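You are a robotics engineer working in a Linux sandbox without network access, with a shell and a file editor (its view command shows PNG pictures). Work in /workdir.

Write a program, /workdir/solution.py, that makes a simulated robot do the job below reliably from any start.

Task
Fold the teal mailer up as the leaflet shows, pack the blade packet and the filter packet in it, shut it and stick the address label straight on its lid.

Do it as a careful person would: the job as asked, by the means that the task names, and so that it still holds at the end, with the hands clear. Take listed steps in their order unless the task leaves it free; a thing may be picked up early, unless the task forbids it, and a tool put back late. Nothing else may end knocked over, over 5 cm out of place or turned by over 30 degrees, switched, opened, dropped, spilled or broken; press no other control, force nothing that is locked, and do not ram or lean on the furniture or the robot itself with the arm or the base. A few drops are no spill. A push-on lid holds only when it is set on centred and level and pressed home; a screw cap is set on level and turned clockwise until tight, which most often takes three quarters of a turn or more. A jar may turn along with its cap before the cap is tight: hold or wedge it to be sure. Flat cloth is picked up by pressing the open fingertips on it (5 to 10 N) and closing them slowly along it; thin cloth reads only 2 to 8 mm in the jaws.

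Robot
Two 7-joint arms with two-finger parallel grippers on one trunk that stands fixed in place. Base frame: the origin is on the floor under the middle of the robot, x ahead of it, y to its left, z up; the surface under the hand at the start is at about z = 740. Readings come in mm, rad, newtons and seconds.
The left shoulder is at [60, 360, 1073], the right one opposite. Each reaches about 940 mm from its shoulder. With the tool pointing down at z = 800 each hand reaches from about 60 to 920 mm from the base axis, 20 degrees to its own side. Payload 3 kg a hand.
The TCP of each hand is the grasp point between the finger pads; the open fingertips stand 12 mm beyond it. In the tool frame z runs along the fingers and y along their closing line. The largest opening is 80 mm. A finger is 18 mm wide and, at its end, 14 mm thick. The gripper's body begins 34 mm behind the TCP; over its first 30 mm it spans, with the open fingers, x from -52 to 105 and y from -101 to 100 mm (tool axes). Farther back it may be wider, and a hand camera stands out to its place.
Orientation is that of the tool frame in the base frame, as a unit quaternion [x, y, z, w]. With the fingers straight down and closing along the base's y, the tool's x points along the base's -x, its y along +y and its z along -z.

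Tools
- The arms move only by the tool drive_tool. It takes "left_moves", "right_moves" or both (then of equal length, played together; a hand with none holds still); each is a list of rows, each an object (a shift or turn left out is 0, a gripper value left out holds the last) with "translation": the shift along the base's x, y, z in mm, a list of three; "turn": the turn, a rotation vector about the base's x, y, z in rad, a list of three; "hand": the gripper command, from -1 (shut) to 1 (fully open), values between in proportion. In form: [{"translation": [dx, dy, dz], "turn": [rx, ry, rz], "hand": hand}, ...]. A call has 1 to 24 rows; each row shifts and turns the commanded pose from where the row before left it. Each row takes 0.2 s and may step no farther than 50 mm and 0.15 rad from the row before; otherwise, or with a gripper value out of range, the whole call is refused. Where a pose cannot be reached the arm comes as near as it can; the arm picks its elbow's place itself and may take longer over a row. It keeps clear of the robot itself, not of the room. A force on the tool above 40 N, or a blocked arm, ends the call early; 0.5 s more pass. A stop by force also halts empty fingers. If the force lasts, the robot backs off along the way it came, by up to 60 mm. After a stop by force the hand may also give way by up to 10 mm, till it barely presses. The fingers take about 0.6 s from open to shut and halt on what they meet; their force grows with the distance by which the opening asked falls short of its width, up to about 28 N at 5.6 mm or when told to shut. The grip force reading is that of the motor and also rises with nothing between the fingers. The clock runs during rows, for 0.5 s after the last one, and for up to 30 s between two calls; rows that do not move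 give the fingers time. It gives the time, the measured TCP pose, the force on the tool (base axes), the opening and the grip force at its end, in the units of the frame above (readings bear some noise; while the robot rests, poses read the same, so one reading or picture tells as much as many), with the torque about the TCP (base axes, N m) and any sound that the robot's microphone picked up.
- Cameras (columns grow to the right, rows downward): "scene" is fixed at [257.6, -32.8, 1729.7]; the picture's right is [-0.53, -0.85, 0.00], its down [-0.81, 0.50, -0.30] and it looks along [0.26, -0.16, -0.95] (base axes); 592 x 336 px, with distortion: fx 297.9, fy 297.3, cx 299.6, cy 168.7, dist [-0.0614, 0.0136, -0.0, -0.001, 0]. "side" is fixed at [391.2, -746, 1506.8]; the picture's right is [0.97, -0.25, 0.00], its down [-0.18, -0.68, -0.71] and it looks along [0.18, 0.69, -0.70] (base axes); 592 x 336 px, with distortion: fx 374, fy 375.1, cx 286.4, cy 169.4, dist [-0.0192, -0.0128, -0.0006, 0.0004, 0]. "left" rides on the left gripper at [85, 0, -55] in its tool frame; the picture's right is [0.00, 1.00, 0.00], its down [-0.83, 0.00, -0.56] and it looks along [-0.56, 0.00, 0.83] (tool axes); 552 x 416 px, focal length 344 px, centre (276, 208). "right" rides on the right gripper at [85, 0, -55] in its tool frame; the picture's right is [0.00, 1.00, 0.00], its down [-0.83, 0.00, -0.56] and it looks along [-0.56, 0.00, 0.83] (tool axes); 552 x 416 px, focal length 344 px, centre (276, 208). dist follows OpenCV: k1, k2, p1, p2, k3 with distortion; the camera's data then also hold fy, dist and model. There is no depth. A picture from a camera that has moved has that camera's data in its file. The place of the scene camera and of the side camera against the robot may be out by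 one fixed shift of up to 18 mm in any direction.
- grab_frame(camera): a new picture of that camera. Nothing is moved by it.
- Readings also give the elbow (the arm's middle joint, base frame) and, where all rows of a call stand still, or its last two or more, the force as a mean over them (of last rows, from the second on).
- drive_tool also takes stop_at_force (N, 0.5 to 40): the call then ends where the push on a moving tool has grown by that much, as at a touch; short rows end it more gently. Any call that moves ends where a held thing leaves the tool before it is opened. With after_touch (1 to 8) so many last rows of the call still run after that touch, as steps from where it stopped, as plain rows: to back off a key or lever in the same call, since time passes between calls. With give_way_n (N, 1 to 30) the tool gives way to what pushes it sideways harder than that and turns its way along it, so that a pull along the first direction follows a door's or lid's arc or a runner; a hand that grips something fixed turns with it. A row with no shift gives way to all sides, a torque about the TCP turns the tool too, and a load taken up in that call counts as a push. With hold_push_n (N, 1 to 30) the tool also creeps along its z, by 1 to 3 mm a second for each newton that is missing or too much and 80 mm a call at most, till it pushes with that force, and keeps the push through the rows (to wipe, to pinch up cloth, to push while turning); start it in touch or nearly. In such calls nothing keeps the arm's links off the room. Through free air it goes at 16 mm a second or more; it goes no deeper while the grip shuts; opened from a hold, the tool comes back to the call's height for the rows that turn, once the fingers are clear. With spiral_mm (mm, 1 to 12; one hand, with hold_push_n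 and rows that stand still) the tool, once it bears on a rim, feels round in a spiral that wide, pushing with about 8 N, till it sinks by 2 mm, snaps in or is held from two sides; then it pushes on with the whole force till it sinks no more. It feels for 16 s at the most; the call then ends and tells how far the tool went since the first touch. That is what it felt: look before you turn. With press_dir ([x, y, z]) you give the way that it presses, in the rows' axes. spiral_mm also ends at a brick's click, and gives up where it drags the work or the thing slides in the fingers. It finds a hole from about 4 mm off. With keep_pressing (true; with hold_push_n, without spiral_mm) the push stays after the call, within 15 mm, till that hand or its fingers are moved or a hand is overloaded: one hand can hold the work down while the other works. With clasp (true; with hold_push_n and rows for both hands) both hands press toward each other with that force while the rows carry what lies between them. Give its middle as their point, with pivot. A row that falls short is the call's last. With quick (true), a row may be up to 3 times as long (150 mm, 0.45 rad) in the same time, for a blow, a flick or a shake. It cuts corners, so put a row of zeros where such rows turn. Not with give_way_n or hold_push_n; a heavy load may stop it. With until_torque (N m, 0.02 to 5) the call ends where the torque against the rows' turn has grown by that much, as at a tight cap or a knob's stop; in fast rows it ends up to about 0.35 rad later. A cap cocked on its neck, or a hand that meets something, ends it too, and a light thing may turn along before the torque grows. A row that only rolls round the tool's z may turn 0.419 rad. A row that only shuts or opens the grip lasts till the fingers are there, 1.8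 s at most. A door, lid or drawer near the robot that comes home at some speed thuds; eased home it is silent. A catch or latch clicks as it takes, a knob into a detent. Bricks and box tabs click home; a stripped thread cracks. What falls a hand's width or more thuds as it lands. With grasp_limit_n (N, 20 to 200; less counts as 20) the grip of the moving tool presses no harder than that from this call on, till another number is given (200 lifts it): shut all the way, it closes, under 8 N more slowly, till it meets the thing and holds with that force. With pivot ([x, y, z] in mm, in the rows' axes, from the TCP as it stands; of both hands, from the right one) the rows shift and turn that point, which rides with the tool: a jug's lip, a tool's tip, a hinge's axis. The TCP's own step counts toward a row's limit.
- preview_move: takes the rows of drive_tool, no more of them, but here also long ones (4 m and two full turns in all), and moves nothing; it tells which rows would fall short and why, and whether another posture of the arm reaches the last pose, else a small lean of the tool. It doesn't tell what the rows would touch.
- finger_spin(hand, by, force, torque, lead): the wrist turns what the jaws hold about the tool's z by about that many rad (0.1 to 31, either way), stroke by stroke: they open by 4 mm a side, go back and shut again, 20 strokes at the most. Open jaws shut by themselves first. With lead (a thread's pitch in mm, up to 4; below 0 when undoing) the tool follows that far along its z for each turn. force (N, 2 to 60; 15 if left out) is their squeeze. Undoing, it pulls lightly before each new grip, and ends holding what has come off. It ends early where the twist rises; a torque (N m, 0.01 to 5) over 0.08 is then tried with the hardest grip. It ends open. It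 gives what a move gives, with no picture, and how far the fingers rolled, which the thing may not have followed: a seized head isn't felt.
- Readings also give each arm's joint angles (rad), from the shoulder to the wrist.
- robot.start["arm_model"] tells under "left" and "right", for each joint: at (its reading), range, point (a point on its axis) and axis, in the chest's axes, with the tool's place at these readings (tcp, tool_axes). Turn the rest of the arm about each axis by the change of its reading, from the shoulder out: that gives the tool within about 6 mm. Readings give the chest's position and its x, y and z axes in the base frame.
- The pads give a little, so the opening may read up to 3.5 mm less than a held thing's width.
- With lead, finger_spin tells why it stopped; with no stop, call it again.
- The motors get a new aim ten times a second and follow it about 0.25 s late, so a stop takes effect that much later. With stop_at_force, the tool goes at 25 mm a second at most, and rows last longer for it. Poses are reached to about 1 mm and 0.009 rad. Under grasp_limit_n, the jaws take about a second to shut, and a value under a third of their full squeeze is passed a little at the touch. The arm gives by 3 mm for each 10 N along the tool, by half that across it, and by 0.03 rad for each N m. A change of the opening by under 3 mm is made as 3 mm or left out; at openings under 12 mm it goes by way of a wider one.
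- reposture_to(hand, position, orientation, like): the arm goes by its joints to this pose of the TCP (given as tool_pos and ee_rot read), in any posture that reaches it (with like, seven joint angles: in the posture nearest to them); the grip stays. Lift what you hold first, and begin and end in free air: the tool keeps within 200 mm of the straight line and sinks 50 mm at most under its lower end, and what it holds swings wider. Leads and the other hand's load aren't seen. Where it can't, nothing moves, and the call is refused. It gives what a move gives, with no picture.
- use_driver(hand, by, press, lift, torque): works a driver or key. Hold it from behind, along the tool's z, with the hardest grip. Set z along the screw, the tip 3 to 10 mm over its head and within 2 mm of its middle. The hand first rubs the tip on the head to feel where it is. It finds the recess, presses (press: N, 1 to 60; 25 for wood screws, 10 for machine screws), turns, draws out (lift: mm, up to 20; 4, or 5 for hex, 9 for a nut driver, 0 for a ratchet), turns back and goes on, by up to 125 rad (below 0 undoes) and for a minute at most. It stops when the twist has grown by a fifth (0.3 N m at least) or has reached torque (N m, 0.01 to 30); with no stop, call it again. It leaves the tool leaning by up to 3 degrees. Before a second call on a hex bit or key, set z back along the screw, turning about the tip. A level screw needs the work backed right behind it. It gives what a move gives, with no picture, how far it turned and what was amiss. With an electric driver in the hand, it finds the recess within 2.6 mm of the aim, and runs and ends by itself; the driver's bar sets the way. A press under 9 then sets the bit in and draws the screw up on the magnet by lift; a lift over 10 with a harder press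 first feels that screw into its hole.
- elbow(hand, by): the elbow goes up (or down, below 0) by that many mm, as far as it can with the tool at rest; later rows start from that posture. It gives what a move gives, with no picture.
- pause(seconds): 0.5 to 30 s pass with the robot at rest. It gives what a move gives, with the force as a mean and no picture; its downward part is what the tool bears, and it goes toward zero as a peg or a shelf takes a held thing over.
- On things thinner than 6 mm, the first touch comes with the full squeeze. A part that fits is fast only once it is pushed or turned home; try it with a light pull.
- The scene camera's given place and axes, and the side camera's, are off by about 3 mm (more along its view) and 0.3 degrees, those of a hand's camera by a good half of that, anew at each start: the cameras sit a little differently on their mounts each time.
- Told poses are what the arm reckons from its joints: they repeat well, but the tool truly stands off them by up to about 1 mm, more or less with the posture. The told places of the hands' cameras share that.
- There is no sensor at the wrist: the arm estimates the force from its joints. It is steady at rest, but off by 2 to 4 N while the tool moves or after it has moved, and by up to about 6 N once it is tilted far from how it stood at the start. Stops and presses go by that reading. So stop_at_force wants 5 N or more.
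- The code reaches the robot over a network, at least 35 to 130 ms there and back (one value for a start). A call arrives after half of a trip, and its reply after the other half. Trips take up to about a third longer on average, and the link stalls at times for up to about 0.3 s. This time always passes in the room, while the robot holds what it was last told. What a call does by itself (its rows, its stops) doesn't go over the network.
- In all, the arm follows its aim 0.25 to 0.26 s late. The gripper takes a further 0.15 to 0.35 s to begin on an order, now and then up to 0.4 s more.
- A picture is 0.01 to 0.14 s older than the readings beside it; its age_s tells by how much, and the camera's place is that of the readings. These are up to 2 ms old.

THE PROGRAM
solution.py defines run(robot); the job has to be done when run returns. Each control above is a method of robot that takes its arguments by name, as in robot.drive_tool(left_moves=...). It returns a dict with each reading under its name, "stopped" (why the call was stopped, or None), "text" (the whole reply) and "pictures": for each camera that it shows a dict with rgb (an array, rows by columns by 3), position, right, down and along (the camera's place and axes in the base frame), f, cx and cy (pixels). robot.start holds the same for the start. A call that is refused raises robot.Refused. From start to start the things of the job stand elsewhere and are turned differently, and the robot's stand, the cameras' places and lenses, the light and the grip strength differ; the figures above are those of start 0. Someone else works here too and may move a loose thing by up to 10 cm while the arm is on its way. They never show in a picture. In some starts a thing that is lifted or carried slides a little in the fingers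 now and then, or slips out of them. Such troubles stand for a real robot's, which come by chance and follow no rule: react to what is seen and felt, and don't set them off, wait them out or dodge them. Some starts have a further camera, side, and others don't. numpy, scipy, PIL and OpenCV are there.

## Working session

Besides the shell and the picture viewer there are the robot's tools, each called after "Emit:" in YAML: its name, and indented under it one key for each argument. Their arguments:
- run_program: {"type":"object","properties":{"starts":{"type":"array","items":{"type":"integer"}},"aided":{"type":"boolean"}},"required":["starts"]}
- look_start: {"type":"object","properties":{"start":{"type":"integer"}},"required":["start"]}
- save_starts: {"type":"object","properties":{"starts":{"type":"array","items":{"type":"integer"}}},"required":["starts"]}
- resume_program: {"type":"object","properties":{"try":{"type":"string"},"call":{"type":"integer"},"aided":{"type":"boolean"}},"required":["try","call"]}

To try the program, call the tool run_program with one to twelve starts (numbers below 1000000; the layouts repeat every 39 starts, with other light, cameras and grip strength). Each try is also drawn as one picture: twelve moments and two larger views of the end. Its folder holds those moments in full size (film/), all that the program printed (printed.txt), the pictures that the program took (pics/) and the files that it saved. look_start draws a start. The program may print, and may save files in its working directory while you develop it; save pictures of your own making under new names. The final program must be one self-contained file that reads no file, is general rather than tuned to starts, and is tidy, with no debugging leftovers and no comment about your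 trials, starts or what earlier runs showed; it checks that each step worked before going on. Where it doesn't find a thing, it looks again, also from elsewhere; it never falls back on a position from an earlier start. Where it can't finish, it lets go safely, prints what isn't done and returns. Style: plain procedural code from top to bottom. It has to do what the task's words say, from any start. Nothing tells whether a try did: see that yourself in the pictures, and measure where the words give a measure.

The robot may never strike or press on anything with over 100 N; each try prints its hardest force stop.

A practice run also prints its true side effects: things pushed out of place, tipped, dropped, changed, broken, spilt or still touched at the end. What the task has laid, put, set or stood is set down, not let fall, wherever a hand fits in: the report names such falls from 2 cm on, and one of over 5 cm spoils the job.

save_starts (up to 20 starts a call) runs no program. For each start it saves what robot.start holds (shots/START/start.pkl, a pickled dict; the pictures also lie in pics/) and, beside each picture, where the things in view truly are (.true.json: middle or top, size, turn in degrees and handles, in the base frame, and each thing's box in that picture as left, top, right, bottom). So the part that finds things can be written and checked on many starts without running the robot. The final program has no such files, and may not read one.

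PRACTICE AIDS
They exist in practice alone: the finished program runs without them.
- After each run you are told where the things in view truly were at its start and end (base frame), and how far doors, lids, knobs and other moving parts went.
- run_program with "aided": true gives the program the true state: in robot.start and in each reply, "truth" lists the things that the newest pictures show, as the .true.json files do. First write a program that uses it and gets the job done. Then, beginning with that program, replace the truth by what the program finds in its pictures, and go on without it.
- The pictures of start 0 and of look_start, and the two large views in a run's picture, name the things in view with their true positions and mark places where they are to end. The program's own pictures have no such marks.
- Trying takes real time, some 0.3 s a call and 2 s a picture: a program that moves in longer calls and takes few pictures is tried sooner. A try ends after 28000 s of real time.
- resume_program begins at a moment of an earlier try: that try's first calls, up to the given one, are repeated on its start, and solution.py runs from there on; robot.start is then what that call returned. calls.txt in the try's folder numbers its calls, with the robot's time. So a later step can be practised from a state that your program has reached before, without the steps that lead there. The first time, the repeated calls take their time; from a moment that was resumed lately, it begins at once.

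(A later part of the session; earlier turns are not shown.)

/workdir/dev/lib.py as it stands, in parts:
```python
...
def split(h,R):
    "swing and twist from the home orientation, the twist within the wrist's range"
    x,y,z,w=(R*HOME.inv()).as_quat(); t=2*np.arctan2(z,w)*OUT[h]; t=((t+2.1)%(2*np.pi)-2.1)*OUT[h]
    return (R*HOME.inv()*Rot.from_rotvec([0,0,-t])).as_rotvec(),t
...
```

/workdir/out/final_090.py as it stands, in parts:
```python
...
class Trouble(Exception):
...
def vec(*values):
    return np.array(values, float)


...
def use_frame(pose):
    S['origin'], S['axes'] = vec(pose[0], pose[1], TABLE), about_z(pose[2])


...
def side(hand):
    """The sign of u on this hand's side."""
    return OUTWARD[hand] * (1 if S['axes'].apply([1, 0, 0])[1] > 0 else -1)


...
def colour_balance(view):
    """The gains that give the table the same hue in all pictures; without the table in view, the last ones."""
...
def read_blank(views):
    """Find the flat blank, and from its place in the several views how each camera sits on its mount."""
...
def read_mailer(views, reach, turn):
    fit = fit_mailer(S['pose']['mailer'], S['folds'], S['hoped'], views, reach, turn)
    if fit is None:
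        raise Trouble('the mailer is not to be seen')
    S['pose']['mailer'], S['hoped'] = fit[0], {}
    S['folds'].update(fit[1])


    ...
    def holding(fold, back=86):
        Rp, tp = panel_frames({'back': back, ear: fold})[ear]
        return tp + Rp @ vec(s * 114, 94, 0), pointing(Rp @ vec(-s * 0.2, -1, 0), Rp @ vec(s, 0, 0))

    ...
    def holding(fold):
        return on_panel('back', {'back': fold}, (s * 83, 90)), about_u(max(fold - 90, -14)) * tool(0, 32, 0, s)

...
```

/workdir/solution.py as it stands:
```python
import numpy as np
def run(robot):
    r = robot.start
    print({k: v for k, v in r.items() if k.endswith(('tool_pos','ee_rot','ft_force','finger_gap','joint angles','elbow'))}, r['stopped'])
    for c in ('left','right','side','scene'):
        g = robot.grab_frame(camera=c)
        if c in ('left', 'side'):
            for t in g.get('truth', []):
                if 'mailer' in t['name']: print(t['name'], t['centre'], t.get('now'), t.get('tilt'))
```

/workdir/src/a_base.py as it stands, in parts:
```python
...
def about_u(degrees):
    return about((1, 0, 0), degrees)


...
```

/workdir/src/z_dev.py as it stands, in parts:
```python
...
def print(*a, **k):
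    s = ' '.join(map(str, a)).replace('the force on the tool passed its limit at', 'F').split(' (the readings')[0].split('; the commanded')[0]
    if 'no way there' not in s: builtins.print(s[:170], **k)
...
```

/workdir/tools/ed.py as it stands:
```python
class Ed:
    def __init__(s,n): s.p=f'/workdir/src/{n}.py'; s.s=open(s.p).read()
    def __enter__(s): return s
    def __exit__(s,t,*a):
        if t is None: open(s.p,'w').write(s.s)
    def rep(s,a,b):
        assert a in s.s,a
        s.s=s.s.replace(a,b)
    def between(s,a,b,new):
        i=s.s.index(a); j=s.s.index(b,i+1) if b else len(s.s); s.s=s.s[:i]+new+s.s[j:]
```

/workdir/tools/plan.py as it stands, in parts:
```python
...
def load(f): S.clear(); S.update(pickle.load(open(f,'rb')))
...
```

```bash
cd /workdir && cp out/final_090.py solution.py && python -c "
from scipy.spatial.transform import Rotation as R
import numpy as np
r=R.from_quat([-0.61, 0.704, 0.344, -0.115]); print(r.as_matrix().round(2)); y=r.as_matrix()[:,1]; print(np.degrees(np.arctan2(y[2],y[0])))
"; ls -d runs/08[0-9]* runs/07[0-9]* | sed 's/_start.*//' | uniq | tr '\n' ' '; for d in runs/0[5-8]*; do if [ -f $d/log.txt ]; then grep -h "fold_wing" $d/log.txt | grep -o "tu=[0-9]*" | head -12 | tr '\n' ' ' | sed "s|^|$d |"; echo; fi; done | grep tu= | tail -25; cat runs/090_start911/pics/170_left.json; grep -n "def fit_mailer" -A62 src/a_fit.py
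```

```text
[[-0.23 -0.78 -0.58]
 [-0.94  0.02  0.34]
 [-0.26  0.63 -0.74]]
141.3023970399172
runs/070 runs/071 runs/072 runs/073 runs/074 runs/075 runs/076 runs/077 runs/078 runs/079 runs/080 runs/081 runs/082 runs/083 runs/084 runs/085 runs/086 runs/087 runs/088 runs/089 runs/068_start206 tu=104 tu=96 tu=96 tu=114 tu=115 tu=114 tu=114 tu=114 tu=114 tu=114 tu=104 tu=104 
runs/068_start210 tu=103 tu=95 tu=95 tu=113 tu=114 tu=114 tu=114 tu=114 tu=114 tu=114 tu=103 tu=103 
runs/068_start211 tu=104 tu=95 tu=95 tu=113 tu=114 tu=114 tu=113 tu=113 tu=113 tu=113 tu=104 tu=104 
runs/068_start212 tu=104 tu=95 tu=95 tu=113 tu=114 tu=114 tu=114 tu=114 tu=114 tu=114 tu=104 tu=104 
runs/068_start213 tu=103 tu=96 tu=96 tu=114 tu=115 tu=114 tu=114 tu=114 tu=114 tu=114 tu=103 tu=103 
runs/071_start208 tu=103 tu=96 tu=96 tu=114 tu=115 tu=115 tu=115 tu=115 tu=115 tu=115 tu=103 tu=103 
runs/071_start214 tu=104 tu=96 tu=96 tu=114 tu=115 tu=114 tu=114 tu=114 tu=114 tu=114 tu=104 tu=104 
runs/071_start215 tu=104 tu=98 tu=98 tu=116 tu=116 tu=116 tu=116 tu=116 tu=116 tu=116 tu=104 tu=104 
runs/071_start216 tu=104 tu=96 tu=96 tu=114 tu=115 tu=115 tu=115 tu=114 tu=115 tu=115 tu=104 tu=104 
runs/071_start217 tu=104 tu=96 tu=96 tu=114 tu=115 tu=114 tu=114 tu=114 tu=114 tu=114 tu=104 tu=104 
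runs/071_start218 tu=104 tu=96 tu=96 tu=114 tu=115 tu=115 tu=115 tu=115 tu=115 tu=115 tu=104 tu=104 
runs/071_start219 tu=104 tu=96 tu=96 tu=114 tu=114 tu=114 tu=114 tu=114 tu=114 tu=114 tu=104 tu=104 
runs/071_start220 tu=103 tu=96 tu=96 tu=114 tu=115 tu=114 tu=114 tu=114 tu=114 tu=114 tu=103 tu=103 
runs/073_start221 tu=104 tu=96 tu=96 tu=114 tu=115 tu=115 tu=115 tu=115 tu=115 tu=115 tu=104 tu=104 
runs/073_start222 tu=104 tu=96 tu=96 tu=115 tu=116 tu=116 tu=115 tu=115 tu=115 tu=116 tu=104 tu=104 
runs/073_start223 tu=104 tu=95 tu=96 tu=114 tu=114 tu=114 tu=114 tu=114 tu=114 tu=114 tu=104 tu=104 
runs/073_start225 tu=103 tu=94 tu=94 tu=113 tu=114 tu=114 tu=113 tu=113 tu=113 tu=114 tu=103 tu=103 
runs/073_start226 tu=103 tu=96 tu=96 tu=113 tu=114 tu=114 tu=114 tu=114 tu=114 tu=114 tu=103 tu=103 
runs/073_start227 tu=103 tu=96 tu=96 tu=114 tu=114 tu=114 tu=114 tu=114 tu=114 tu=114 tu=103 tu=103 
runs/073_start228 tu=103 tu=96 tu=96 tu=114 tu=115 tu=114 tu=114 tu=114 tu=114 tu=114 tu=103 tu=103 
runs/073_start229 tu=104 tu=96 tu=96 tu=115 tu=116 tu=115 tu=115 tu=115 tu=115 tu=115 tu=104 tu=104 
runs/073_start231 tu=103 tu=95 tu=96 tu=113 tu=114 tu=114 tu=114 tu=114 tu=114 tu=114 tu=103 tu=103 
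runs/073_start232 tu=104 tu=95 tu=96 tu=113 tu=114 tu=114 tu=114 tu=114 tu=114 tu=114 tu=104 tu=104 
runs/073_start233 tu=104 tu=96 tu=96 tu=114 tu=114 tu=114 tu=114 tu=114 tu=114 tu=114 tu=104 tu=104 
runs/077_start789 tu=104 tu=96 tu=96 tu=113 tu=114 tu=114 tu=114 tu=114 tu=114 tu=114 tu=104 tu=104 
{"position": [563.0, 275.1, 1116.3], "right": [1.0, 0.0007, 0.0006], "down": [0.0002, -0.827, 0.5621], "along": [0.0009, -0.5621, -0.827], "f": 343.7, "cx": 276.0, "cy": 208.0, "age_s": 0.024}280:def fit_mailer(pose, folds, hoped, views, reach, turn):
281-    """The mailer's pose and folds in these views, or None if it is not within this reach and turn of the pose."""
282-    views = with_clues(views, teal)
283-    for view in views:
284-        view['lines'] = -cv2.erode(view['clue'], np.ones((3, 3), np.uint8))
285-    fits = []
286-    for guess in [folds | hoped] + [folds] * bool(hoped):
287-        values = vec(*pose, *[guess[name] for name in FOLDS])
288-        values = search(mailer_shape, values, views, reach, pose[2] + np.arange(-turn, turn + 1, 5), 10)
289-        for _ in range(2 * bool(hoped)):
290-            values, _ = refine(mailer_shape, values, leeway(values, hoped), views, (6, 4, 2))
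291-            values = best_folds(values, views, hoped)
292-        values, match = refine(mailer_shape, values, leeway(values, hoped), views)
293-        score = cover(mailer_shape, values, views) + sum(cut_edge_clue(name, values, views) for name in hoped)
294-        fits.append((score - 150 * len(fits), match, values))
295-    _, match, values = max(fits, key=lambda fit: fit[0])
296-    S['match'] = match
297-    if match > 0.45:
298-        return vec(*values[:2], wrap(values[2])), dict(zip(FOLDS, values[3:]))
```

```bash
cd /workdir && cat > /tmp/fit911.py <<'E'
import sys, json, numpy as np, cv2
from PIL import Image
import importlib.util
sp=importlib.util.spec_from_file_location('sol', sys.argv[1] if len(sys.argv)>1 else '/workdir/out/final_090.py'); M=importlib.util.module_from_spec(sp); sp.loader.exec_module(M)
S=M.S
S.update(pose={}, hoped={}, folds=dict.fromkeys(M.FOLDS,0.0), balance=dict.fromkeys(M.HANDS,np.ones(3,np.float32)))
d='/workdir/runs/090_start911/pics/'
def V(n):
    h=n.split('_')[1]; j=json.load(open(d+n+'.json')); v={**j,'rgb':np.array(Image.open(d+n+'.png').convert('RGB')),'hand':h,'gap':80.}
    return {**v,'balance':M.colour_balance(v)}
views=[V('003_left'),V('007_right'),V('013_left'),V('014_right')]
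M.use_frame((0,0,0))
M.read_blank(views); print(S['pose'], S.get('mount'))
S['pose']['mailer']=M.vec(614,-58,90); S['folds'].update({'front':90,('front ear',1):-32,('front ear',-1):-32})
def show(n): print(n, S['pose']['mailer'].round(1), '%.2f'%S['match'], {k:round(v) for k,v in S['folds'].items() if abs(v)>2})
M.read_mailer([V('148_left'),V('149_right')],120,40); show(148)
S['hoped']={'tuck':104}
M.read_mailer([V('170_left'),V('171_right')],120,40); show(170)
for a in (194,224,264):
    S['hoped']={('wing',1):93}
    M.read_mailer([V('%d_left'%a),V('%d_right'%(a+1))],120,40); show(a)
E
python /tmp/fit911.py; sed -n '/^def leeway/,/^def fit_mailer/p' src/a_fit.py; grep -n "def refine" -A45 src/a_fit.py
```

```text
def leeway(values, moving):
    """How far the pose and each fold may be from these values; the lid and loose walls have most."""
    folds = dict(zip(FOLDS, values[3:]))
    loose = {'lid'} if locked(folds, 1) or locked(folds, -1) else {'lid', 'back', 'front'}
    return [20, 20, 10] + [4 if name in loose and abs(folds[name]) > 5 else 1.5 if name in moving else 0.05
                           for name in FOLDS]


def fit_mailer(pose, folds, hoped, views, reach, turn):
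119:def refine(shape, values, spread, views, reaches=(10, 7, 5, 3, 2, 2)):
120-    """Pull the shape's rim onto the edge of the clues, each value within about its spread of where it was.
121-
122-    Gives the values and the share of the rim that has found such an edge."""
123-    start, spread = values, vec(*spread, 0.7)
124-    for reach in reaches:
125-        rows, misses, weights = [], [], []
126-        for view in views:
127-            shares, normals = rim_points(shape(values, view), view, reach)
128-            if len(shares) == 0:
129-                continue
130-            spots, *nudged = [shares @ project(view, np.vstack(shape(values + nudge, view)))
131-                              for nudge in np.eye(len(values) + 1, len(values), -1) * 0.1]
132-            miss, sharpness = edge_steps(view, spots, normals, reach)
133-            rows += list(np.c_[((nudged - spots) * normals).sum(2).T / 0.1, np.ones(len(spots))])
134-            misses += list(miss)
135-            weights += list(sharpness ** 2)
136-        if len(rows) < 12:
137-            return values, 0
138-        rows, misses, step = np.array(rows), np.array(misses), np.zeros(len(spread))
139-        for scale in (reach, reach / 2, reach / 3):
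140-            trusted = rows.T * weights / (1 + ((misses - rows @ step) / scale) ** 2) / 2
141-            step = np.linalg.solve(trusted @ rows + np.diag(spread ** -2),
142-                                   trusted @ misses + vec(*(start - values), 0) / spread ** 2)
143-        values = values + step[:-1]
144-    return values, np.mean((np.array(weights) > 0.15) & (np.abs(misses - rows @ step) < 1.5))
145-
146-
147-# ---------------------------------------------------------------- the things' shapes and colours
148-
149-def teal(r, g, b):
150-    level = np.maximum(g, b)
151-    return (np.minimum(g, b) - r - 0.22 * level) / (0.22 * level + 5)
152-
153-
154-def neutral(r, g, b):
155-    return np.minimum((b - 0.81 * r) / (0.09 * r + 2), (r - 0.8 * g) / (0.1 * g + 2))
156-
157-
158-def label_white(r, g, b):
159-    paper = cv2.morphologyEx(np.minimum(r, b), cv2.MORPH_CLOSE, np.ones((5, 5), np.uint8))
160-    return np.minimum(neutral(r, g, b), (paper - 105) / 40)
161-
162-
163-def white_or_green(r, g, b):
164-    return np.maximum(np.minimum(neutral(r, g, b), (g - 30) / 20), (g - np.maximum(1.2 * r, 1.8 * b)) / (0.15 * g + 5))Traceback (most recent call last):
  File "/tmp/fit911.py", line 13, in <module>
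    M.read_blank(views); print(S['pose'], S.get('mount'))
    ~~~~~~~~~~~~^^^^^^^
  File "/workdir/out/final_090.py", line 708, in read_blank
    views = with_clues(views, teal)
  File "/workdir/out/final_090.py", line 440, in with_clues
    view = remounted(view)
  File "/workdir/out/final_090.py", line 431, in remounted
    return {**view, 'position': view['position'] - across_view(view, half), 'cx': cx, 'cy': cy}
                                                   ~~~~~~~~~~~^^^^^^^^^^^^
  File "/workdir/out/final_090.py", line 424, in across_view
    return shift[0] * view['right'] + shift[1] * view['down']
           ~~~~~~~~~^~~~~~~~~~~~~~~
TypeError: can't multiply sequence by non-int of type 'numpy.float64'
```

```bash
cd /workdir && sed -i "s/j=json.load(open(d+n+'.json'));/j={k:(np.array(x) if isinstance(x,list) else x) for k,x in json.load(open(d+n+'.json')).items()};/" /tmp/fit911.py && python /tmp/fit911.py; sed -n '/^def mailer_shape/,/^def leeway/p' src/a_fit.py
```

```text
{'mailer': array([ 529.45320485,  -49.6074716 , -118.92832161])} {'left': array([-1.36296802, -3.71560868]), 'right': array([ 0.71603087, -0.40212378])}
def mailer_shape(values, view):
    """The face of each panel that is turned to the camera; the values are the pose and then the folds."""
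    turn, faces = about_z(values[2]).as_matrix(), []
    for name, (R, t) in panel_frames(dict(zip(FOLDS, values[3:]))).items():
        R, t = turn @ R, turn @ t + (values[0], values[1], TABLE)
        lift = R[:, 2] * CARD / 2 * np.clip((view['position'] - t) @ R[:, 2] / 10, -1, 1)
        faces.append(t + lift + np.array(PANELS[name][3]) @ R[:, :2].T)
    return faces


def swings():
    """The ways in which the mailer's panels may have moved: which folds go together, and the first one's range."""
    ways = [({'back': 1, 'lid': -1}, 0, 92), ({'front': 1}, 0, 112), ({'lid': 1}, -96, 93), ({'tuck': 1}, 0, 125)]
    for s in (1, -1):
        ways += [({('outer', s): 1, ('top', s): 1, ('inner', s): 1}, 0, 91), ({('outer', s): 1}, 0, 91),
                 ({('inner', s): 1}, 0, 91), ({('wing', s): 1}, 0, 110),
                 ({('front ear', s): 1}, -42, 110), ({('back ear', s): 1}, -12, 110)]
    return ways


def locked(folds, s):
    outer, top, inner = (folds[name, s] for name in ('outer', 'top', 'inner'))
    return outer > 80 and outer + top + inner > 250


def cut_edge_clue(name, values, views):
    """How well the top of an ear or a wing lies along a line of brown cut card."""
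    if name[0] not in ('front ear', 'back ear', 'wing'):
        return 0
    R, t = panel_frames(dict(zip(FOLDS, values[3:])))[name]
    top = np.vstack([np.linspace(*PANELS[name][3][i:i + 2], 12) for i in (3, 4)])
    points = about_z(values[2]).apply(t + top @ R[:, :2].T) + (values[0], values[1], TABLE)
    return 8 * sum(sample(view['lines'], project(view, points)[None]).sum() for view in views)


def best_folds(values, views, moving):
    """Try each swing of the moving panels through its range, and take it where that fits clearly better."""
    for way, low, high in swings():
        first = next(iter(way))
        if set(way) <= set(moving):
            changes = np.arange(low, high, 4) - values[3 + FOLDS.index(first)]
            changes = np.r_[0, changes[np.abs(changes) > 18]]
            trials = values + changes[:, None] * vec(0, 0, 0, *[way.get(name, 0) for name in FOLDS])
            scores = [cover(mailer_shape, trial, views) + cut_edge_clue(first, trial, views) for trial in trials]
            values = trials[np.argmax(scores - 150 * (changes != 0))]
    return values


def leeway(values, moving):Traceback (most recent call last):
  File "/tmp/fit911.py", line 16, in <module>
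    M.read_mailer([V('148_left'),V('149_right')],120,40); show(148)
                                                          ~~~~^^^^^
  File "/tmp/fit911.py", line 15, in show
    def show(n): print(n, S['pose']['mailer'].round(1), '%.2f'%S['match'], {k:round(v) for k,v in S['folds'].items() if abs(v)>2})
                                                               ~^^^^^^^^^
KeyError: 'match'
```

```bash
cd /workdir && sed -i "s/'%.2f'%S\['match'\], //" /tmp/fit911.py && python /tmp/fit911.py; cat tools/mkfinal
```

```text
{'mailer': array([ 529.45320485,  -49.6074716 , -118.92832161])} {'left': array([-1.36296802, -3.71560868]), 'right': array([ 0.71603087, -0.40212378])}
148 [609.2 -49.4  89.6] {'front': 92, ('front ear', 1): -32, ('front ear', -1): -32}
170 [609.8 -49.6  89.5] {'front': 92, 'tuck': 124, ('front ear', 1): -32, ('front ear', -1): -32}
194 [617.3 -57.8  90.7] {'front': 92, 'tuck': 124, ('front ear', 1): -32, ('wing', 1): 56, ('front ear', -1): -32}
224 [628.2 -71.5  91.7] {'front': 91, 'tuck': 124, ('front ear', 1): -32, ('wing', 1): 55, ('front ear', -1): -32}
264 [614.6 -46.9  90.8] {'front': 90, 'tuck': 124, ('front ear', 1): -32, ('wing', 1): 56, ('front ear', -1): -32}
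#!/bin/bash
cd /workdir; for f in a_base a_fit b_vision c_steps d_run; do [ $f != a_base ] && echo; grep -v "S\['match'\] = match" src/$f.py; done > solution.py
python - <<'PY'
import ast, re, builtins
src = open('/workdir/solution.py').read(); tree = ast.parse(src)
names = [n.name for n in tree.body if isinstance(n, (ast.FunctionDef, ast.ClassDef))] + [t.id for n in tree.body if isinstance(n, ast.Assign) for t in n.targets if isinstance(t, ast.Name)]
print('unused:', [n for n in names if len(re.findall(r'\b%s\b' % n, src)) < 2], 'dups:', {n for n in names if names.count(n) > 1})
print('long:', [i + 1 for i, l in enumerate(src.split('\n')) if len(l) > 120], 'lines', src.count('\n'), 'triple blanks', src.count('\n\n\n\n'))
bound = {n.id for n in ast.walk(tree) if isinstance(n, ast.Name) and not isinstance(n.ctx, ast.Load)} | {n.arg for n in ast.walk(tree) if isinstance(n, ast.arg)} | {n.name for n in ast.walk(tree) if isinstance(n, (ast.FunctionDef, ast.ClassDef, ast.ExceptHandler))} | {(a.asname or a.name) for n in ast.walk(tree) if isinstance(n, (ast.Import, ast.ImportFrom)) for a in n.names} | set(dir(builtins))
print('unbound:', {n.id for n in ast.walk(tree) if isinstance(n, ast.Name)} - bound)
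PY
```

```bash
cd /workdir && grep -n "'tuck'" src/*.py | grep -v z_dev | cut -c1-190; for r in 090_start913 088_start871 088_start893 082_start816 082_start820; do echo $r; grep -n "pause" runs/$r/calls.txt | head -2 | tr '\n' ' '; echo; grep "front" runs/$r/printed.txt | cut -c1-110; done; awk '$1>=60 && $1<=125' runs/090_start913/calls.txt | tr '\n' ';'; echo; d=runs/077_start789; grep -n "fold_at_edge" $d/log.txt | head -16 | sed 's/ q[-0-9.,]*//g' | cut -c1-220
```

```text
src/a_base.py:99:        'tuck': ('lid', (0, 216.6), (1, 0), tuck + [(-u, v) for u, v in tuck[::-1]])}
src/a_fit.py:236:    ways = [({'back': 1, 'lid': -1}, 0, 92), ({'front': 1}, 0, 112), ({'lid': 1}, -96, 93), ({'tuck': 1}, 0, 125)]
src/c_steps.py:138:    slope = 90 - S['folds']['front'] if panel == 'front' else S['folds']['tuck'] - 90
src/c_steps.py:152:    s, slope = side(hand), sum(S['folds'][name] for name in ('back', 'lid', 'tuck'))
src/c_steps.py:153:    pinch(hand, on_panel('tuck', S['folds'], (s * u, 240)), about_u(slope - 90) * tool(0, lean, 0, s), posture)
src/c_steps.py:171:        handle = 'front' if S['folds']['front'] > 60 else 'tuck' if S['folds']['tuck'] > 60 else None
src/c_steps.py:231:    bring_over_edge('tuck', (12, 14, 5))
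src/c_steps.py:260:    bring_over_edge('tuck', (30, 30, 10))
src/c_steps.py:607:        folds = {'back': 91, 'lid': lid, 'tuck': slope - 91 - lid}
src/c_steps.py:608:        return on_panel('tuck', folds, (s * 28, 234)), about_u(slope - 90) * tool(0, 12, 0, s)
src/c_steps.py:618:    p, R = holding(start, folds['back'] + folds['lid'] + folds['tuck'])
src/c_steps.py:624:    S['hoped'] = {'lid': 91, 'tuck': 88}
src/c_steps.py:645:        return at(touching('tuck', {'back': 91, 'lid': lid, 'tuck': tuck}, (s * 10, v), R, gap), R, 0)
src/d_run.py:47:    for panel in ('tuck', 'front') if wrap(S['pose']['mailer'][2]) > 0 else ('front', 'tuck'):
src/d_run.py:49:    see_to('turning the mailer', lambda: wrap(S['pose']['mailer'][2]) > 0, bring_over_edge, 'tuck')
090_start913
89:89 179.0 s pause 124:124 273.5 s pause 
Trouble with folding the front: stopped in row 8 (right hand): the force on the tool passed its limit at 40 N 
088_start871
137:137 238.9 s pause 172:172 336.2 s pause 
Trouble with folding the front: stopped in row 11 (right hand): the force on the tool passed its limit at 40 N
088_start893
78:78 150.2 s pause 138:138 292.4 s pause 
Trouble with folding the front: stopped in row 3 (left hand): the force on the tool passed its limit at 40 N (
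082_start816
136:136 237.5 s pause 171:171 332.8 s pause 
Trouble with folding the front: stopped in row 3 (right hand): the force on the tool passed its limit at 40 N 
082_start820
158:158 288.8 s pause 193:193 384.1 s pause 
Trouble with folding the front: stopped in row 9 (left hand): the force on the tool passed its limit at 40 N (
60 110.4 s reposture_to;61 112.1 s reposture_to;62 113.8 s drive_tool;63 113.8 s grab_frame;64 113.9 s grab_frame;65 117.5 s drive_tool;66 120.0 s drive_tool;67 121.0 s drive_tool;68 121.9 s drive_tool;69 123.1 s drive_tool;70 124.5 s drive_tool;71 125.8 s drive_tool;72 127.7 s drive_tool;73 129.6 s reposture_to;74 131.4 s reposture_to;75 134.3 s drive_tool;76 134.3 s grab_frame;77 134.4 s grab_frame;78 139.2 s reposture_to;79 141.1 s drive_tool;80 144.6 s reposture_to;81 145.7 s drive_tool;82 146.9 s drive_tool;83 148.6 s drive_tool;84 150.4 s drive_tool;85 152.9 s drive_tool;86 156.0 s drive_tool;87 159.6 s drive_tool;88 162.4 s drive_tool;89 179.0 s pause;90 182.3 s drive_tool;91 183.6 s drive_tool;92 184.6 s drive_tool;93 187.7 s reposture_to;94 191.2 s reposture_to;95 193.4 s drive_tool;96 193.5 s grab_frame;97 193.5 s grab_frame;98 203.1 s reposture_to;99 204.6 s drive_tool;100 206.1 s drive_tool;101 208.3 s drive_tool;102 213.7 s drive_tool;103 219.0 s drive_tool;104 221.0 s drive_tool;105 222.7 s drive_tool;106 224.5 s drive_tool;107 225.6 s drive_tool;108 226.6 s drive_tool;109 227.8 s reposture_to;110 229.7 s reposture_to;111 231.9 s drive_tool;112 231.9 s grab_frame;113 232.0 s grab_frame;114 237.4 s reposture_to;115 238.9 s drive_tool;116 242.0 s reposture_to;117 243.2 s drive_tool;118 244.3 s drive_tool;119 246.1 s drive_tool;120 247.9 s drive_tool;121 250.4 s drive_tool;122 253.2 s drive_tool;123 256.9 s drive_tool;124 273.5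 s pause;125 276.8 s drive_tool;
81:86 136s fold_at_edge/arrive:342 | l(-32 -167 68) F(-1 1 2) g0.0 | box(-0 -2) y-90 z2 t0 |  
84:89 141s fold_at_edge/hold_down:367 | r(12 28 31) F(3 0 2) g80.0 | box(-0 -2) y-90 z2 t0 |  
85:90 143s fold_at_edge/hold_down:368 | r(12 28 10) F(2 1 2) g80.0 | box(-0 -2) y-90 z2 t0 |  
87:92 147s fold_mailer/fold_at_edge:1192 | l(-32 -110 -25) F(1 0 1) g0.0 | r(11 29 9) F(6 -4 23) g80.0 | box(-1 -2) y-90 z1 t0 |  
88:93 148s fold_at_edge/sweep:1186 | l(-32 -109 -23) F(0 0 -0) g0.0 | r(11 30 9) F(2 0 4) g80.0 | box(-1 0) y-91 z1 t0 |  stopped in row 3 (right hand): the force on the tool passed its limit at 40 N (the readings are fr
121:128 206s fold_at_edge/arrive:342 | l(-31 -168 67) F(-1 2 0) g0.0 | box(-0 -2) y-90 z2 t0 |  
124:131 212s fold_at_edge/hold_down:367 | r(12 28 31) F(2 -1 1) g79.7 | box(-0 -2) y-90 z2 t0 |  
125:132 214s fold_at_edge/hold_down:368 | r(12 27 11) F(3 0 2) g79.7 | box(-0 -2) y-90 z2 t0 |  
127:134 218s fold_mailer/fold_at_edge:1192 | l(-32 -110 -24) F(-0 -0 1) g0.0 | r(12 28 9) F(6 -6 24) g79.7 | box(-1 -2) y-90 z1 t0 |  
128:135 222s fold_at_edge/sweep:1186 | l(-31 -88 36) F(-3 -2 -1) g0.0 | r(11 30 11) F(4 -2 25) g79.7 | box(-1 1) y-90 z8 t7 | fr=40 ba=7 
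129:136 225s fold_at_edge/sweep:1186 | l(-30 -23 36) F(-1 -2 4) g0.0 | r(11 30 9) F(5 -3 24) g79.7 | box(-1 1) y-90 z1 t0 | fr=135 
130:137 228s fold_at_edge/sweep:1186 | l(-31 -16 27) F(-4 -6 19) g0.0 | r(11 30 9) F(5 -2 24) g79.7 | box(-1 1) y-90 z1 t0 | fr=152 fe+=-44 fe-=-44 
131:138 245s fold_at_edge/dwell:317 | r(11 31 9) F(2 -0 23) g79.7 | box(-1 1) y-90 z1 t0 | fr=156 fe+=-62 fe-=-59 
132:139 248s fold_at_edge/sweep:1186 | l(-31 -71 45) F(1 2 1) g0.0 | r(11 31 9) F(2 -1 23) g79.7 | box(-1 1) y-90 z1 t0 | fr=93 fe+=-34 fe-=-33 
133:140 249s fold_mailer/fold_at_edge:1199 | l(-72 -111 165) F(-1 1 3) g0.0 | r(12 27 121) F(1 -0 1) g79.7 | box(-1 0) y-90 z2 t0 | fr=93 fe+=-34 fe-=-33 
138:# fold_at_edge (363 -13 -90) e(3 -1 -0)  fr=93 fe+=-34 fe-=-33 
```

```bash
cd /workdir && PYTHONPATH=tools python - <<'E'
from ed import Ed
with Ed('a_fit') as e: e.rep("({'tuck': 1}, 0, 125)", "({'tuck': 1}, 0, 106)")
with Ed('c_steps') as e: e.rep("about_u(8))\n", "about_u(112 - sum(S['folds'][name] for name in ('back', 'lid', 'tuck'))))\n")
E
grep -n "flat = swung" src/c_steps.py; tools/mkfinal; python /tmp/fit911.py /workdir/solution.py; sed -n '/^def raise_lid/,/^def in_reach/p' src/c_steps.py
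```

```text
242:    flat = swung(holder, (0, 216.6, CARD / 2), about_u(112 - sum(S['folds'][name] for name in ('back', 'lid', 'tuck'))))
unused: ['run'] dups: set()
long: [] lines 1874 triple blanks 0
unbound: set()
{'mailer': array([ 529.45320485,  -49.6074716 , -118.92832161])} {'left': array([-1.36296802, -3.71560868]), 'right': array([ 0.71603087, -0.40212378])}
148 [609.2 -49.4  89.6] {'front': 92, ('front ear', 1): -32, ('front ear', -1): -32}
170 [609.9 -49.7  89.5] {'front': 92, 'tuck': 106, ('front ear', 1): -32, ('front ear', -1): -32}
194 [617.5 -57.9  90.7] {'front': 92, 'tuck': 106, ('front ear', 1): -32, ('wing', 1): 56, ('front ear', -1): -32}
224 [628.3 -71.5  91.7] {'front': 91, 'tuck': 106, ('front ear', 1): -32, ('wing', 1): 55, ('front ear', -1): -32}
264 [614.7 -47.   90.8] {'front': 90, 'tuck': 106, ('front ear', 1): -32, ('wing', 1): 56, ('front ear', -1): -32}
def raise_lid():
    """With the left hand on the side wall, swing the lid up by its tuck flap and open the flap out a little."""
    s = side('right')

    def holding(lid, slope):
        folds = {'back': 91, 'lid': lid, 'tuck': slope - 91 - lid}
        return on_panel('tuck', folds, (s * 28, 234)), about_u(slope - 90) * tool(0, 12, 0, s)

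    wall, R = vec(-s * 80.5, -30, 67.5), tool(-40, 48, -40, -s)
    arrive('left', wall + (-s * 10, 0, 50), R, 0, PINCHING_WALL, out=20)
    move({'left': at(wall + raised(3), R)}, step=15)
    press('left', 14, 6, keep=True)
    if abs(tip('left')[2] - wall[2]) > 4:
        raise Trouble('the finger is not on the side wall')
    folds = S['folds']
    start = folds['back'] + folds['lid'] - 91
    p, R = holding(start, folds['back'] + folds['lid'] + folds['tuck'])
    arrive('right', p + R.apply([0, 0, -70]), R, 50, PINCHING_TUCK, out=20)
    move({'right': [at(p + R.apply([0, 0, -14]), R), at(p + R.apply([0, 0, -14]), R, 20)]}, step=20, rest=2)
    move({'right': at(p, R)}, step=8)
    grip('right', 0)
    check_card('right')
    S['hoped'] = {'lid': 91, 'tuck': 88}
    lids = [lid for lid in range(-72, 37, 12) if lid > start + 5]
    move({'right': [at(*holding(lid, np.interp(lid, (-72, -48, -36), (110, 126, 128)))) for lid in lids]}, step=15)
    check_card('right')
    move({'left': [shifted('left', (-s * 6, 0, 12)), shifted('left', (-s * 90, 0, 60))]}, step=20)
    move({'right': [at(*holding(lid, 128)) for lid in (45, 55)]}, step=12)


def shut_lid():
    """Hold the lid between the left fingers, bend the tuck flap in behind the front wall and press the lid home."""
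    bring_for_packing()
    s = side('right')
    R = tool(-90, 34, -90)

    def astride(lid, back=0):
        on_lid, behind = on_panel('lid', {'back': 91, 'lid': lid}, (-s * 25, 154), -CARD / 2), vec(-s * 25, 55.5, 45)
        span = behind - on_lid
        R = about_u(np.degrees(np.arctan2(span[2], span[1]))) * tool(0, 10, 0, -s)
        return (on_lid + behind) / 2 - R.apply([0, 0, back + 1.5]), R, np.linalg.norm(span)

    def on_tuck(lid, tuck, v, gap=0):
        return at(touching('tuck', {'back': 91, 'lid': lid, 'tuck': tuck}, (s * 10, v), R, gap), R, 0)

    def on_lid(lid, gap=0):
        return at(touching('lid', {'back': 91, 'lid': lid}, (s * 10, 203), R, gap), R, 0)

    raise_lid()
    arrive('left', *astride(55, 50), BEHIND_LID)
    move({'left': at(*astride(55, 10))}, step=20)
    move({'left': at(*astride(55))}, step=3)
    let_go('right', 60)
    move({'right': on_tuck(55, 40, 254.6, 25)})
    move({'right': [on_tuck(55, tuck, 254.6) for tuck in (45, 58, 70, 82, 94, 106, 116, 126)]}, step=8, rest=1)
    tucking = [(60, 126, 253.6), (65, 122, 248.6), (70, 116, 242.6)]
    move({'left': [at(*astride(lid)) for lid, _, _ in tucking], 'right': [on_tuck(*place) for place in tucking]},
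         step=3, rest=1)
    move({'right': [shifted('right', (0, -18, 8)), shifted('right', (0, -18, 45)), on_lid(70, 10)]}, step=15)
    move({'right': [on_lid(lid) for lid in (70, 76, 82, 88)]}, step=4)
    press('right', 12, 8)
    dwell(10)
    move({'left': shifted('left', attitude('left').apply([0, 0, -80]))}, step=25)
    move({'right': shifted('right', raised(14))}, step=3, rest=3)
    move({'right': shifted('right', raised(120))}, step=15)
    S['folds'].update({'back': 91, ('wing', 1): 90, ('wing', -1): 90})
    look()


# ---------------------------------------------------------------- the label

def in_reach(hand, way):
```

```bash
cd /workdir && PYTHONPATH=tools python - <<'E'
from ed import Ed
with Ed('c_steps') as e:
    e.rep("about_u(112 - sum(S['folds'][name] for name in ('back', 'lid', 'tuck'))))", "about_u(112 - tuck_slope()))")
    e.rep("""def pinch_tuck(hand, u, lean, posture):
    s, slope = side(hand), sum(S['folds'][name] for name in ('back', 'lid', 'tuck'))
""", """def tuck_slope():
    return sum(S['folds'][name] for name in ('back', 'lid', 'tuck'))


def pinch_tuck(hand, u, lean, posture):
    s, slope = side(hand), tuck_slope()
""")
    e.rep("""    folds = S['folds']
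    start = folds['back'] + folds['lid'] - 91
    p, R = holding(start, folds['back'] + folds['lid'] + folds['tuck'])
""", """    start = S['folds']['back'] + S['folds']['lid'] - 91
    p, R = holding(start, tuck_slope())
""")
E
tools/mkfinal; cp solution.py out/final_092.py; diff out/final_090.py solution.py; grep -n "#" solution.py | grep -v -- "-----" | cut -c1-150; grep -n -i "open(\|pickle\|truth\|imwrite\|save\|trial\|start [0-9]" solution.py; grep -n "print(" solution.py
```

```text
unused: ['run'] dups: set()
long: [] lines 1877 triple blanks 0
unbound: set()
624c624
<     ways = [({'back': 1, 'lid': -1}, 0, 92), ({'front': 1}, 0, 112), ({'lid': 1}, -96, 93), ({'tuck': 1}, 0, 125)]
---
>     ways = [({'back': 1, 'lid': -1}, 0, 92), ({'front': 1}, 0, 112), ({'lid': 1}, -96, 93), ({'tuck': 1}, 0, 106)]
1172a1173,1176
> def tuck_slope():
>     return sum(S['folds'][name] for name in ('back', 'lid', 'tuck'))
> 
> 
1174c1178
<     s, slope = side(hand), sum(S['folds'][name] for name in ('back', 'lid', 'tuck'))
---
>     s, slope = side(hand), tuck_slope()
1264c1268
<     flat = swung(holder, (0, 216.6, CARD / 2), about_u(8))
---
>     flat = swung(holder, (0, 216.6, CARD / 2), about_u(112 - tuck_slope()))
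1638,1640c1642,1643
<     folds = S['folds']
<     start = folds['back'] + folds['lid'] - 91
<     p, R = holding(start, folds['back'] + folds['lid'] + folds['tuck'])
---
>     start = S['folds']['back'] + S['folds']['lid'] - 91
>     p, R = holding(start, tuck_slope())
17:STAND = 165.0  # x of the front of the robot's own stand, whose top is level with the table
26:# Arm postures (joint angles, alike for both arms) that leave room for the other arm.
392:# A shape is a function of its parameters (x, y, yaw, ...) and of a view that gives flat polygons in the base
393:# frame. It is fitted to views that carry a 'clue' image: +1 where the colour is the thing's, -1 where it is not.
654:            trials = values + changes[:, None] * vec(0, 0, 0, *[way.get(name, 0) for name in FOLDS])
655:            scores = [cover(mailer_shape, trial, views) + cut_edge_clue(first, trial, views) for trial in trials]
656:            values = trials[np.argmax(scores - 150 * (changes != 0))]
225:            print(f'Trying from elsewhere: {trouble}')
388:        print('While backing off:', trouble)
1809:            print(f'Trouble with {what}: {trouble}')
1874:        print('The mailer is folded, packed, shut and labelled.')
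1877:        print(f'Stopped ({trouble}). Not done: {", ".join(todo)}.')
```

Emit:
run_program:
  starts: [950,936,938,939,942,945,947,955,958,962,968,971]

```text
start 950: the program ran to its end; ended at 1051 s after 534 calls; force stops 0; side effects: none; picture: runs/092_start950/film.png
truly, at the start (base frame, mm): teal mailer middle [528.0, -49.0, 741.0], turned -119.0 degrees; blade packet middle [746.0, 119.0, 748.0], turned 57.0 degrees; teal mailer inside top [532.0, -50.0, 743.0], turned -119.0 degrees; filter packet middle [526.0, 199.0, 748.0], turned 109.0 degrees; address label middle [556.0, -402.0, 815.0], turned -95.0 degrees; teal mailer left inner wall middle [616.0, 110.0, 741.0], turned to 0.0 degrees (shut 90.0, open 0.0); teal mailer left wall top middle [601.0, 83.0, 741.0], turned to 0.0 degrees (shut 90.0, open 0.0); teal mailer left outer wall middle [585.0, 54.0, 741.0], turned to -0.0 degrees (shut 90.0, open 0.0); teal mailer left front ear middle [509.0, 86.0, 741.0], turned to -0.0 degrees (shut 90.0, open 0.0); yellow charging plug middle [624.0, 331.0, 746.0], turned -90.0 degrees; label feeder middle [602.0, -406.0, 777.0], turned -95.0 degrees; teal mailer left back ear middle [652.0, 7.0, 741.0], turned to 0.0 degrees (shut 90.0, open 0.0); yellow charging plug middle [624.0, 379.0, 746.0], turned -90.0 degrees; teal mailer right lid wing middle [625.0, -214.0, 741.0], turned to 0.0 degrees (shut 90.0, open 0.0); red charging lead middle [503.0, 355.0, 743.0]; teal mailer right back ear middle [547.0, -183.0, 741.0], turned to 0.0 degrees (shut 90.0, open 0.0)
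truly, at the end (base frame, mm): teal mailer middle [535.0, -43.0, 741.0], turned 87.0 degrees; blade packet middle [505.0, -39.0, 751.0], turned 87.0 degrees; teal mailer inside top [531.0, -43.0, 743.0], turned 87.0 degrees; filter packet middle [548.0, -41.0, 751.0], turned 88.0 degrees; address label middle [534.0, -25.0, 799.0], turned -92.0 degrees; teal mailer left wall top middle [531.0, -128.0, 800.0], turned to 89.3 degrees (shut 90.0, open 0.0); teal mailer right wall top middle [539.0, 42.0, 800.0], turned to 89.4 degrees (shut 90.0, open 0.0); label feeder middle [602.0, -406.0, 777.0], turned -95.0 degrees; teal mailer left outer wall middle [531.0, -131.0, 771.0], turned to 89.5 degrees (shut 90.0, open 0.0); teal mailer left lid wing middle [531.0, -119.0, 776.0], turned to 92.3 degrees (shut 90.0, open 0.0); teal mailer left inner wall middle [531.0, -124.0, 771.0], turned to 90.0 degrees (shut 90.0, open 0.0); teal mailer right outer wall middle [540.0, 46.0, 771.0], turned to 89.5 degrees (shut 90.0, open 0.0); teal mailer left front ear middle [562.0, -129.0, 769.0], turned to 89.5 degrees (shut 90.0, open 0.0); teal mailer right lid wing middle [538.0, 34.0, 776.0], turned to 91.0 degrees (shut 90.0, open 0.0); teal mailer left back ear middle [502.0, -126.0, 769.0], turned to 89.5 degrees (shut 90.0, open 0.0); teal mailer right inner wall middle [539.0, 38.0, 771.0], turned to 89.9 degrees (shut 90.0, open 0.0)
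truly, parts that move: teal mailer left inner wall turns from 90 (shut) to 0 (open) degrees: 0 at the start, 0 to 104.6 on the way, 90 at the end; teal mailer left wall top turns from 90 (shut) to 0 (open) degrees: 0 at the start, 0 to 99 on the way, 89.3 at the end; teal mailer left outer wall turns from 90 (shut) to 0 (open) degrees: -0 at the start, -0 to 90.4 on the way, 89.5 at the end; teal mailer left front ear turns from 90 (shut) to 0 (open) degrees: -0 at the start, -46 to 148.9 on the way, 89.5 at the end; teal mailer left back ear turns from 90 (shut) to 0 (open) degrees: 0 at the start, -0.7 to 135.6 on the way, 89.5 at the end; teal mailer right lid wing turns from 90 (shut) to 0 (open) degrees: 0 at the start, 0 to 153.1 on the way, 91 at the end; teal mailer right back ear turns from 90 (shut) to 0 (open) degrees: 0 at the start, -0.7 to 134.7 on the way, 89.5 at the end; teal mailer right inner wall turns from 90 (shut) to 0 (open) degrees: 0 at the start, -0.3 to 107 on the way, 89.9 at the end
The mailer is folded, packed, shut and labelled.

start 936: the program ran to its end; ended at 1088 s after 535 calls; force stops 0; side effects: none; picture: runs/092_start936/film.png
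truly, at the start (base frame, mm): teal mailer middle [653.0, -98.0, 741.0], turned 101.0 degrees; blade packet middle [492.0, 114.0, 748.0], turned 94.0 degrees; teal mailer inside top [649.0, -98.0, 743.0], turned 101.0 degrees; filter packet middle [736.0, 183.0, 748.0], turned -141.0 degrees; address label middle [644.0, -459.0, 815.0], turned -93.0 degrees; teal mailer right inner wall middle [618.0, 81.0, 741.0], turned to 0.0 degrees (shut 90.0, open 0.0); red charging lead middle [503.0, 305.0, 743.0]; yellow charging plug middle [624.0, 281.0, 746.0], turned -90.0 degrees; teal mailer right wall top middle [624.0, 49.0, 741.0], turned to 0.0 degrees (shut 90.0, open 0.0); teal mailer right back ear middle [552.0, -7.0, 741.0], turned to 0.0 degrees (shut 90.0, open 0.0); yellow charging plug middle [624.0, 329.0, 746.0], turned -90.0 degrees; teal mailer right outer wall middle [630.0, 18.0, 741.0], turned to -0.0 degrees (shut 90.0, open 0.0); teal mailer right lid wing middle [472.0, -33.0, 741.0], turned to 0.0 degrees (shut 90.0, open 0.0); teal mailer left lid wing middle [510.0, -226.0, 741.0], turned to 0.0 degrees (shut 90.0, open 0.0); yellow charging plug middle [624.0, 389.0, 746.0], turned -90.0 degrees; teal mailer right front ear middle [712.0, 25.0, 741.0], turned to -0.0 degrees (shut 90.0, open 0.0)
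truly, at the end (base frame, mm): teal mailer middle [540.0, -42.0, 741.0], turned 86.0 degrees; blade packet middle [510.0, -40.0, 751.0], turned 86.0 degrees; teal mailer inside top [536.0, -42.0, 743.0], turned 86.0 degrees; filter packet middle [553.0, -42.0, 751.0], turned -93.0 degrees; address label middle [540.0, -22.0, 799.0], turned -94.0 degrees; teal mailer left wall top middle [534.0, -128.0, 800.0], turned to 88.9 degrees (shut 90.0, open 0.0); teal mailer right wall top middle [546.0, 43.0, 800.0], turned to 89.9 degrees (shut 90.0, open 0.0); teal mailer left outer wall middle [533.0, -131.0, 771.0], turned to 89.5 degrees (shut 90.0, open 0.0); teal mailer left lid wing middle [534.0, -119.0, 776.0], turned to 90.8 degrees (shut 90.0, open 0.0); teal mailer left inner wall middle [534.0, -124.0, 771.0], turned to 90.4 degrees (shut 90.0, open 0.0); teal mailer left front ear middle [564.0, -130.0, 770.0], turned to 89.5 degrees (shut 90.0, open 0.0); teal mailer right outer wall middle [546.0, 46.0, 771.0], turned to 89.5 degrees (shut 90.0, open 0.0); teal mailer right lid wing middle [544.0, 33.0, 776.0], turned to 92.9 degrees (shut 90.0, open 0.0); teal mailer left back ear middle [504.0, -125.0, 769.0], turned to 89.5 degrees (shut 90.0, open 0.0); teal mailer right back ear middle [516.0, 44.0, 769.0], turned to 89.5 degrees (shut 90.0, open 0.0); teal mailer right inner wall middle [545.0, 39.0, 771.0], turned to 89.4 degrees (shut 90.0, open 0.0)
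truly, parts that move: teal mailer right inner wall turns from 90 (shut) to 0 (open) degrees: 0 at the start, -0.7 to 104.6 on the way, 89.4 at the end; teal mailer right wall top turns from 90 (shut) to 0 (open) degrees: 0 at the start, -0.8 to 98.9 on the way, 89.9 at the end; teal mailer right back ear turns from 90 (shut) to 0 (open) degrees: 0 at the start, -0.9 to 134.8 on the way, 89.5 at the end; teal mailer right outer wall turns from 90 (shut) to 0 (open) degrees: -0 at the start, -1.9 to 90.4 on the way, 89.5 at the end; teal mailer right lid wing turns from 90 (shut) to 0 (open) degrees: 0 at the start, 0 to 156.1 on the way, 92.9 at the end; teal mailer left lid wing turns from 90 (shut) to 0 (open) degrees: 0 at the start, 0 to 153.5 on the way, 90.8 at the end; teal mailer right front ear turns from 90 (shut) to 0 (open) degrees: -0 at the start, -55.8 to 149.4 on the way, 89.5 at the end; teal mailer left back ear turns from 90 (shut) to 0 (open) degrees: 0 at the start, -0.4 to 135.2 on the way, 89.5 at the end
The mailer is folded, packed, shut and labelled.

start 938: the program ran to its end; ended at 1107 s after 563 calls; force stops 0; side effects: none; picture: runs/092_start938/film.png
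truly, at the start (base frame, mm): teal mailer middle [664.0, -96.0, 741.0], turned 66.0 degrees; blade packet middle [675.0, 259.0, 748.0], turned -173.0 degrees; teal mailer inside top [660.0, -94.0, 743.0], turned 66.0 degrees; filter packet middle [576.0, 174.0, 748.0], turned -49.0 degrees; address label middle [794.0, -359.0, 815.0], turned -73.0 degrees; teal mailer right lid wing middle [554.0, 62.0, 741.0], turned to 0.0 degrees (shut 90.0, open 0.0); red charging lead middle [603.0, 405.0, 743.0]; teal mailer left back ear middle [545.0, -161.0, 741.0], turned to 0.0 degrees (shut 90.0, open 0.0); teal mailer right back ear middle [635.0, 37.0, 741.0], turned to 0.0 degrees (shut 90.0, open 0.0); yellow charging plug middle [724.0, 381.0, 746.0], turned -90.0 degrees; teal mailer left inner wall middle [589.0, -261.0, 741.0], turned to 0.0 degrees (shut 90.0, open 0.0); teal mailer left wall top middle [602.0, -232.0, 741.0], turned to 0.0 degrees (shut 90.0, open 0.0); teal mailer left lid wing middle [473.0, -117.0, 741.0], turned to 0.0 degrees (shut 90.0, open 0.0); teal mailer left outer wall middle [615.0, -203.0, 741.0], turned to -0.0 degrees (shut 90.0, open 0.0); teal mailer right inner wall middle [739.0, 70.0, 741.0], turned to 0.0 degrees (shut 90.0, open 0.0); yellow charging plug middle [724.0, 429.0, 746.0], turned -90.0 degrees
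truly, at the end (base frame, mm): teal mailer middle [550.0, -40.0, 741.0], turned 84.0 degrees; blade packet middle [519.0, -38.0, 751.0], turned 83.0 degrees; teal mailer inside top [546.0, -39.0, 743.0], turned 84.0 degrees; filter packet middle [560.0, -42.0, 751.0], turned -95.0 degrees; address label middle [550.0, -24.0, 799.0], turned -94.0 degrees; teal mailer right wall top middle [558.0, 45.0, 800.0], turned to 88.9 degrees (shut 90.0, open 0.0); teal mailer left wall top middle [541.0, -125.0, 800.0], turned to 89.2 degrees (shut 90.0, open 0.0); teal mailer right outer wall middle [558.0, 48.0, 771.0], turned to 89.5 degrees (shut 90.0, open 0.0); teal mailer right lid wing middle [556.0, 36.0, 776.0], turned to 92.8 degrees (shut 90.0, open 0.0); teal mailer left outer wall middle [541.0, -128.0, 771.0], turned to 89.5 degrees (shut 90.0, open 0.0); teal mailer right back ear middle [528.0, 48.0, 769.0], turned to 89.5 degrees (shut 90.0, open 0.0); teal mailer left lid wing middle [541.0, -116.0, 776.0], turned to 90.8 degrees (shut 90.0, open 0.0); teal mailer right inner wall middle [557.0, 41.0, 771.0], turned to 90.3 degrees (shut 90.0, open 0.0); teal mailer left front ear middle [572.0, -128.0, 769.0], turned to 89.5 degrees (shut 90.0, open 0.0); teal mailer left inner wall middle [542.0, -121.0, 771.0], turned to 90.1 degrees (shut 90.0, open 0.0); teal mailer right front ear middle [588.0, 42.0, 769.0], turned to 89.5 degrees (shut 90.0, open 0.0)
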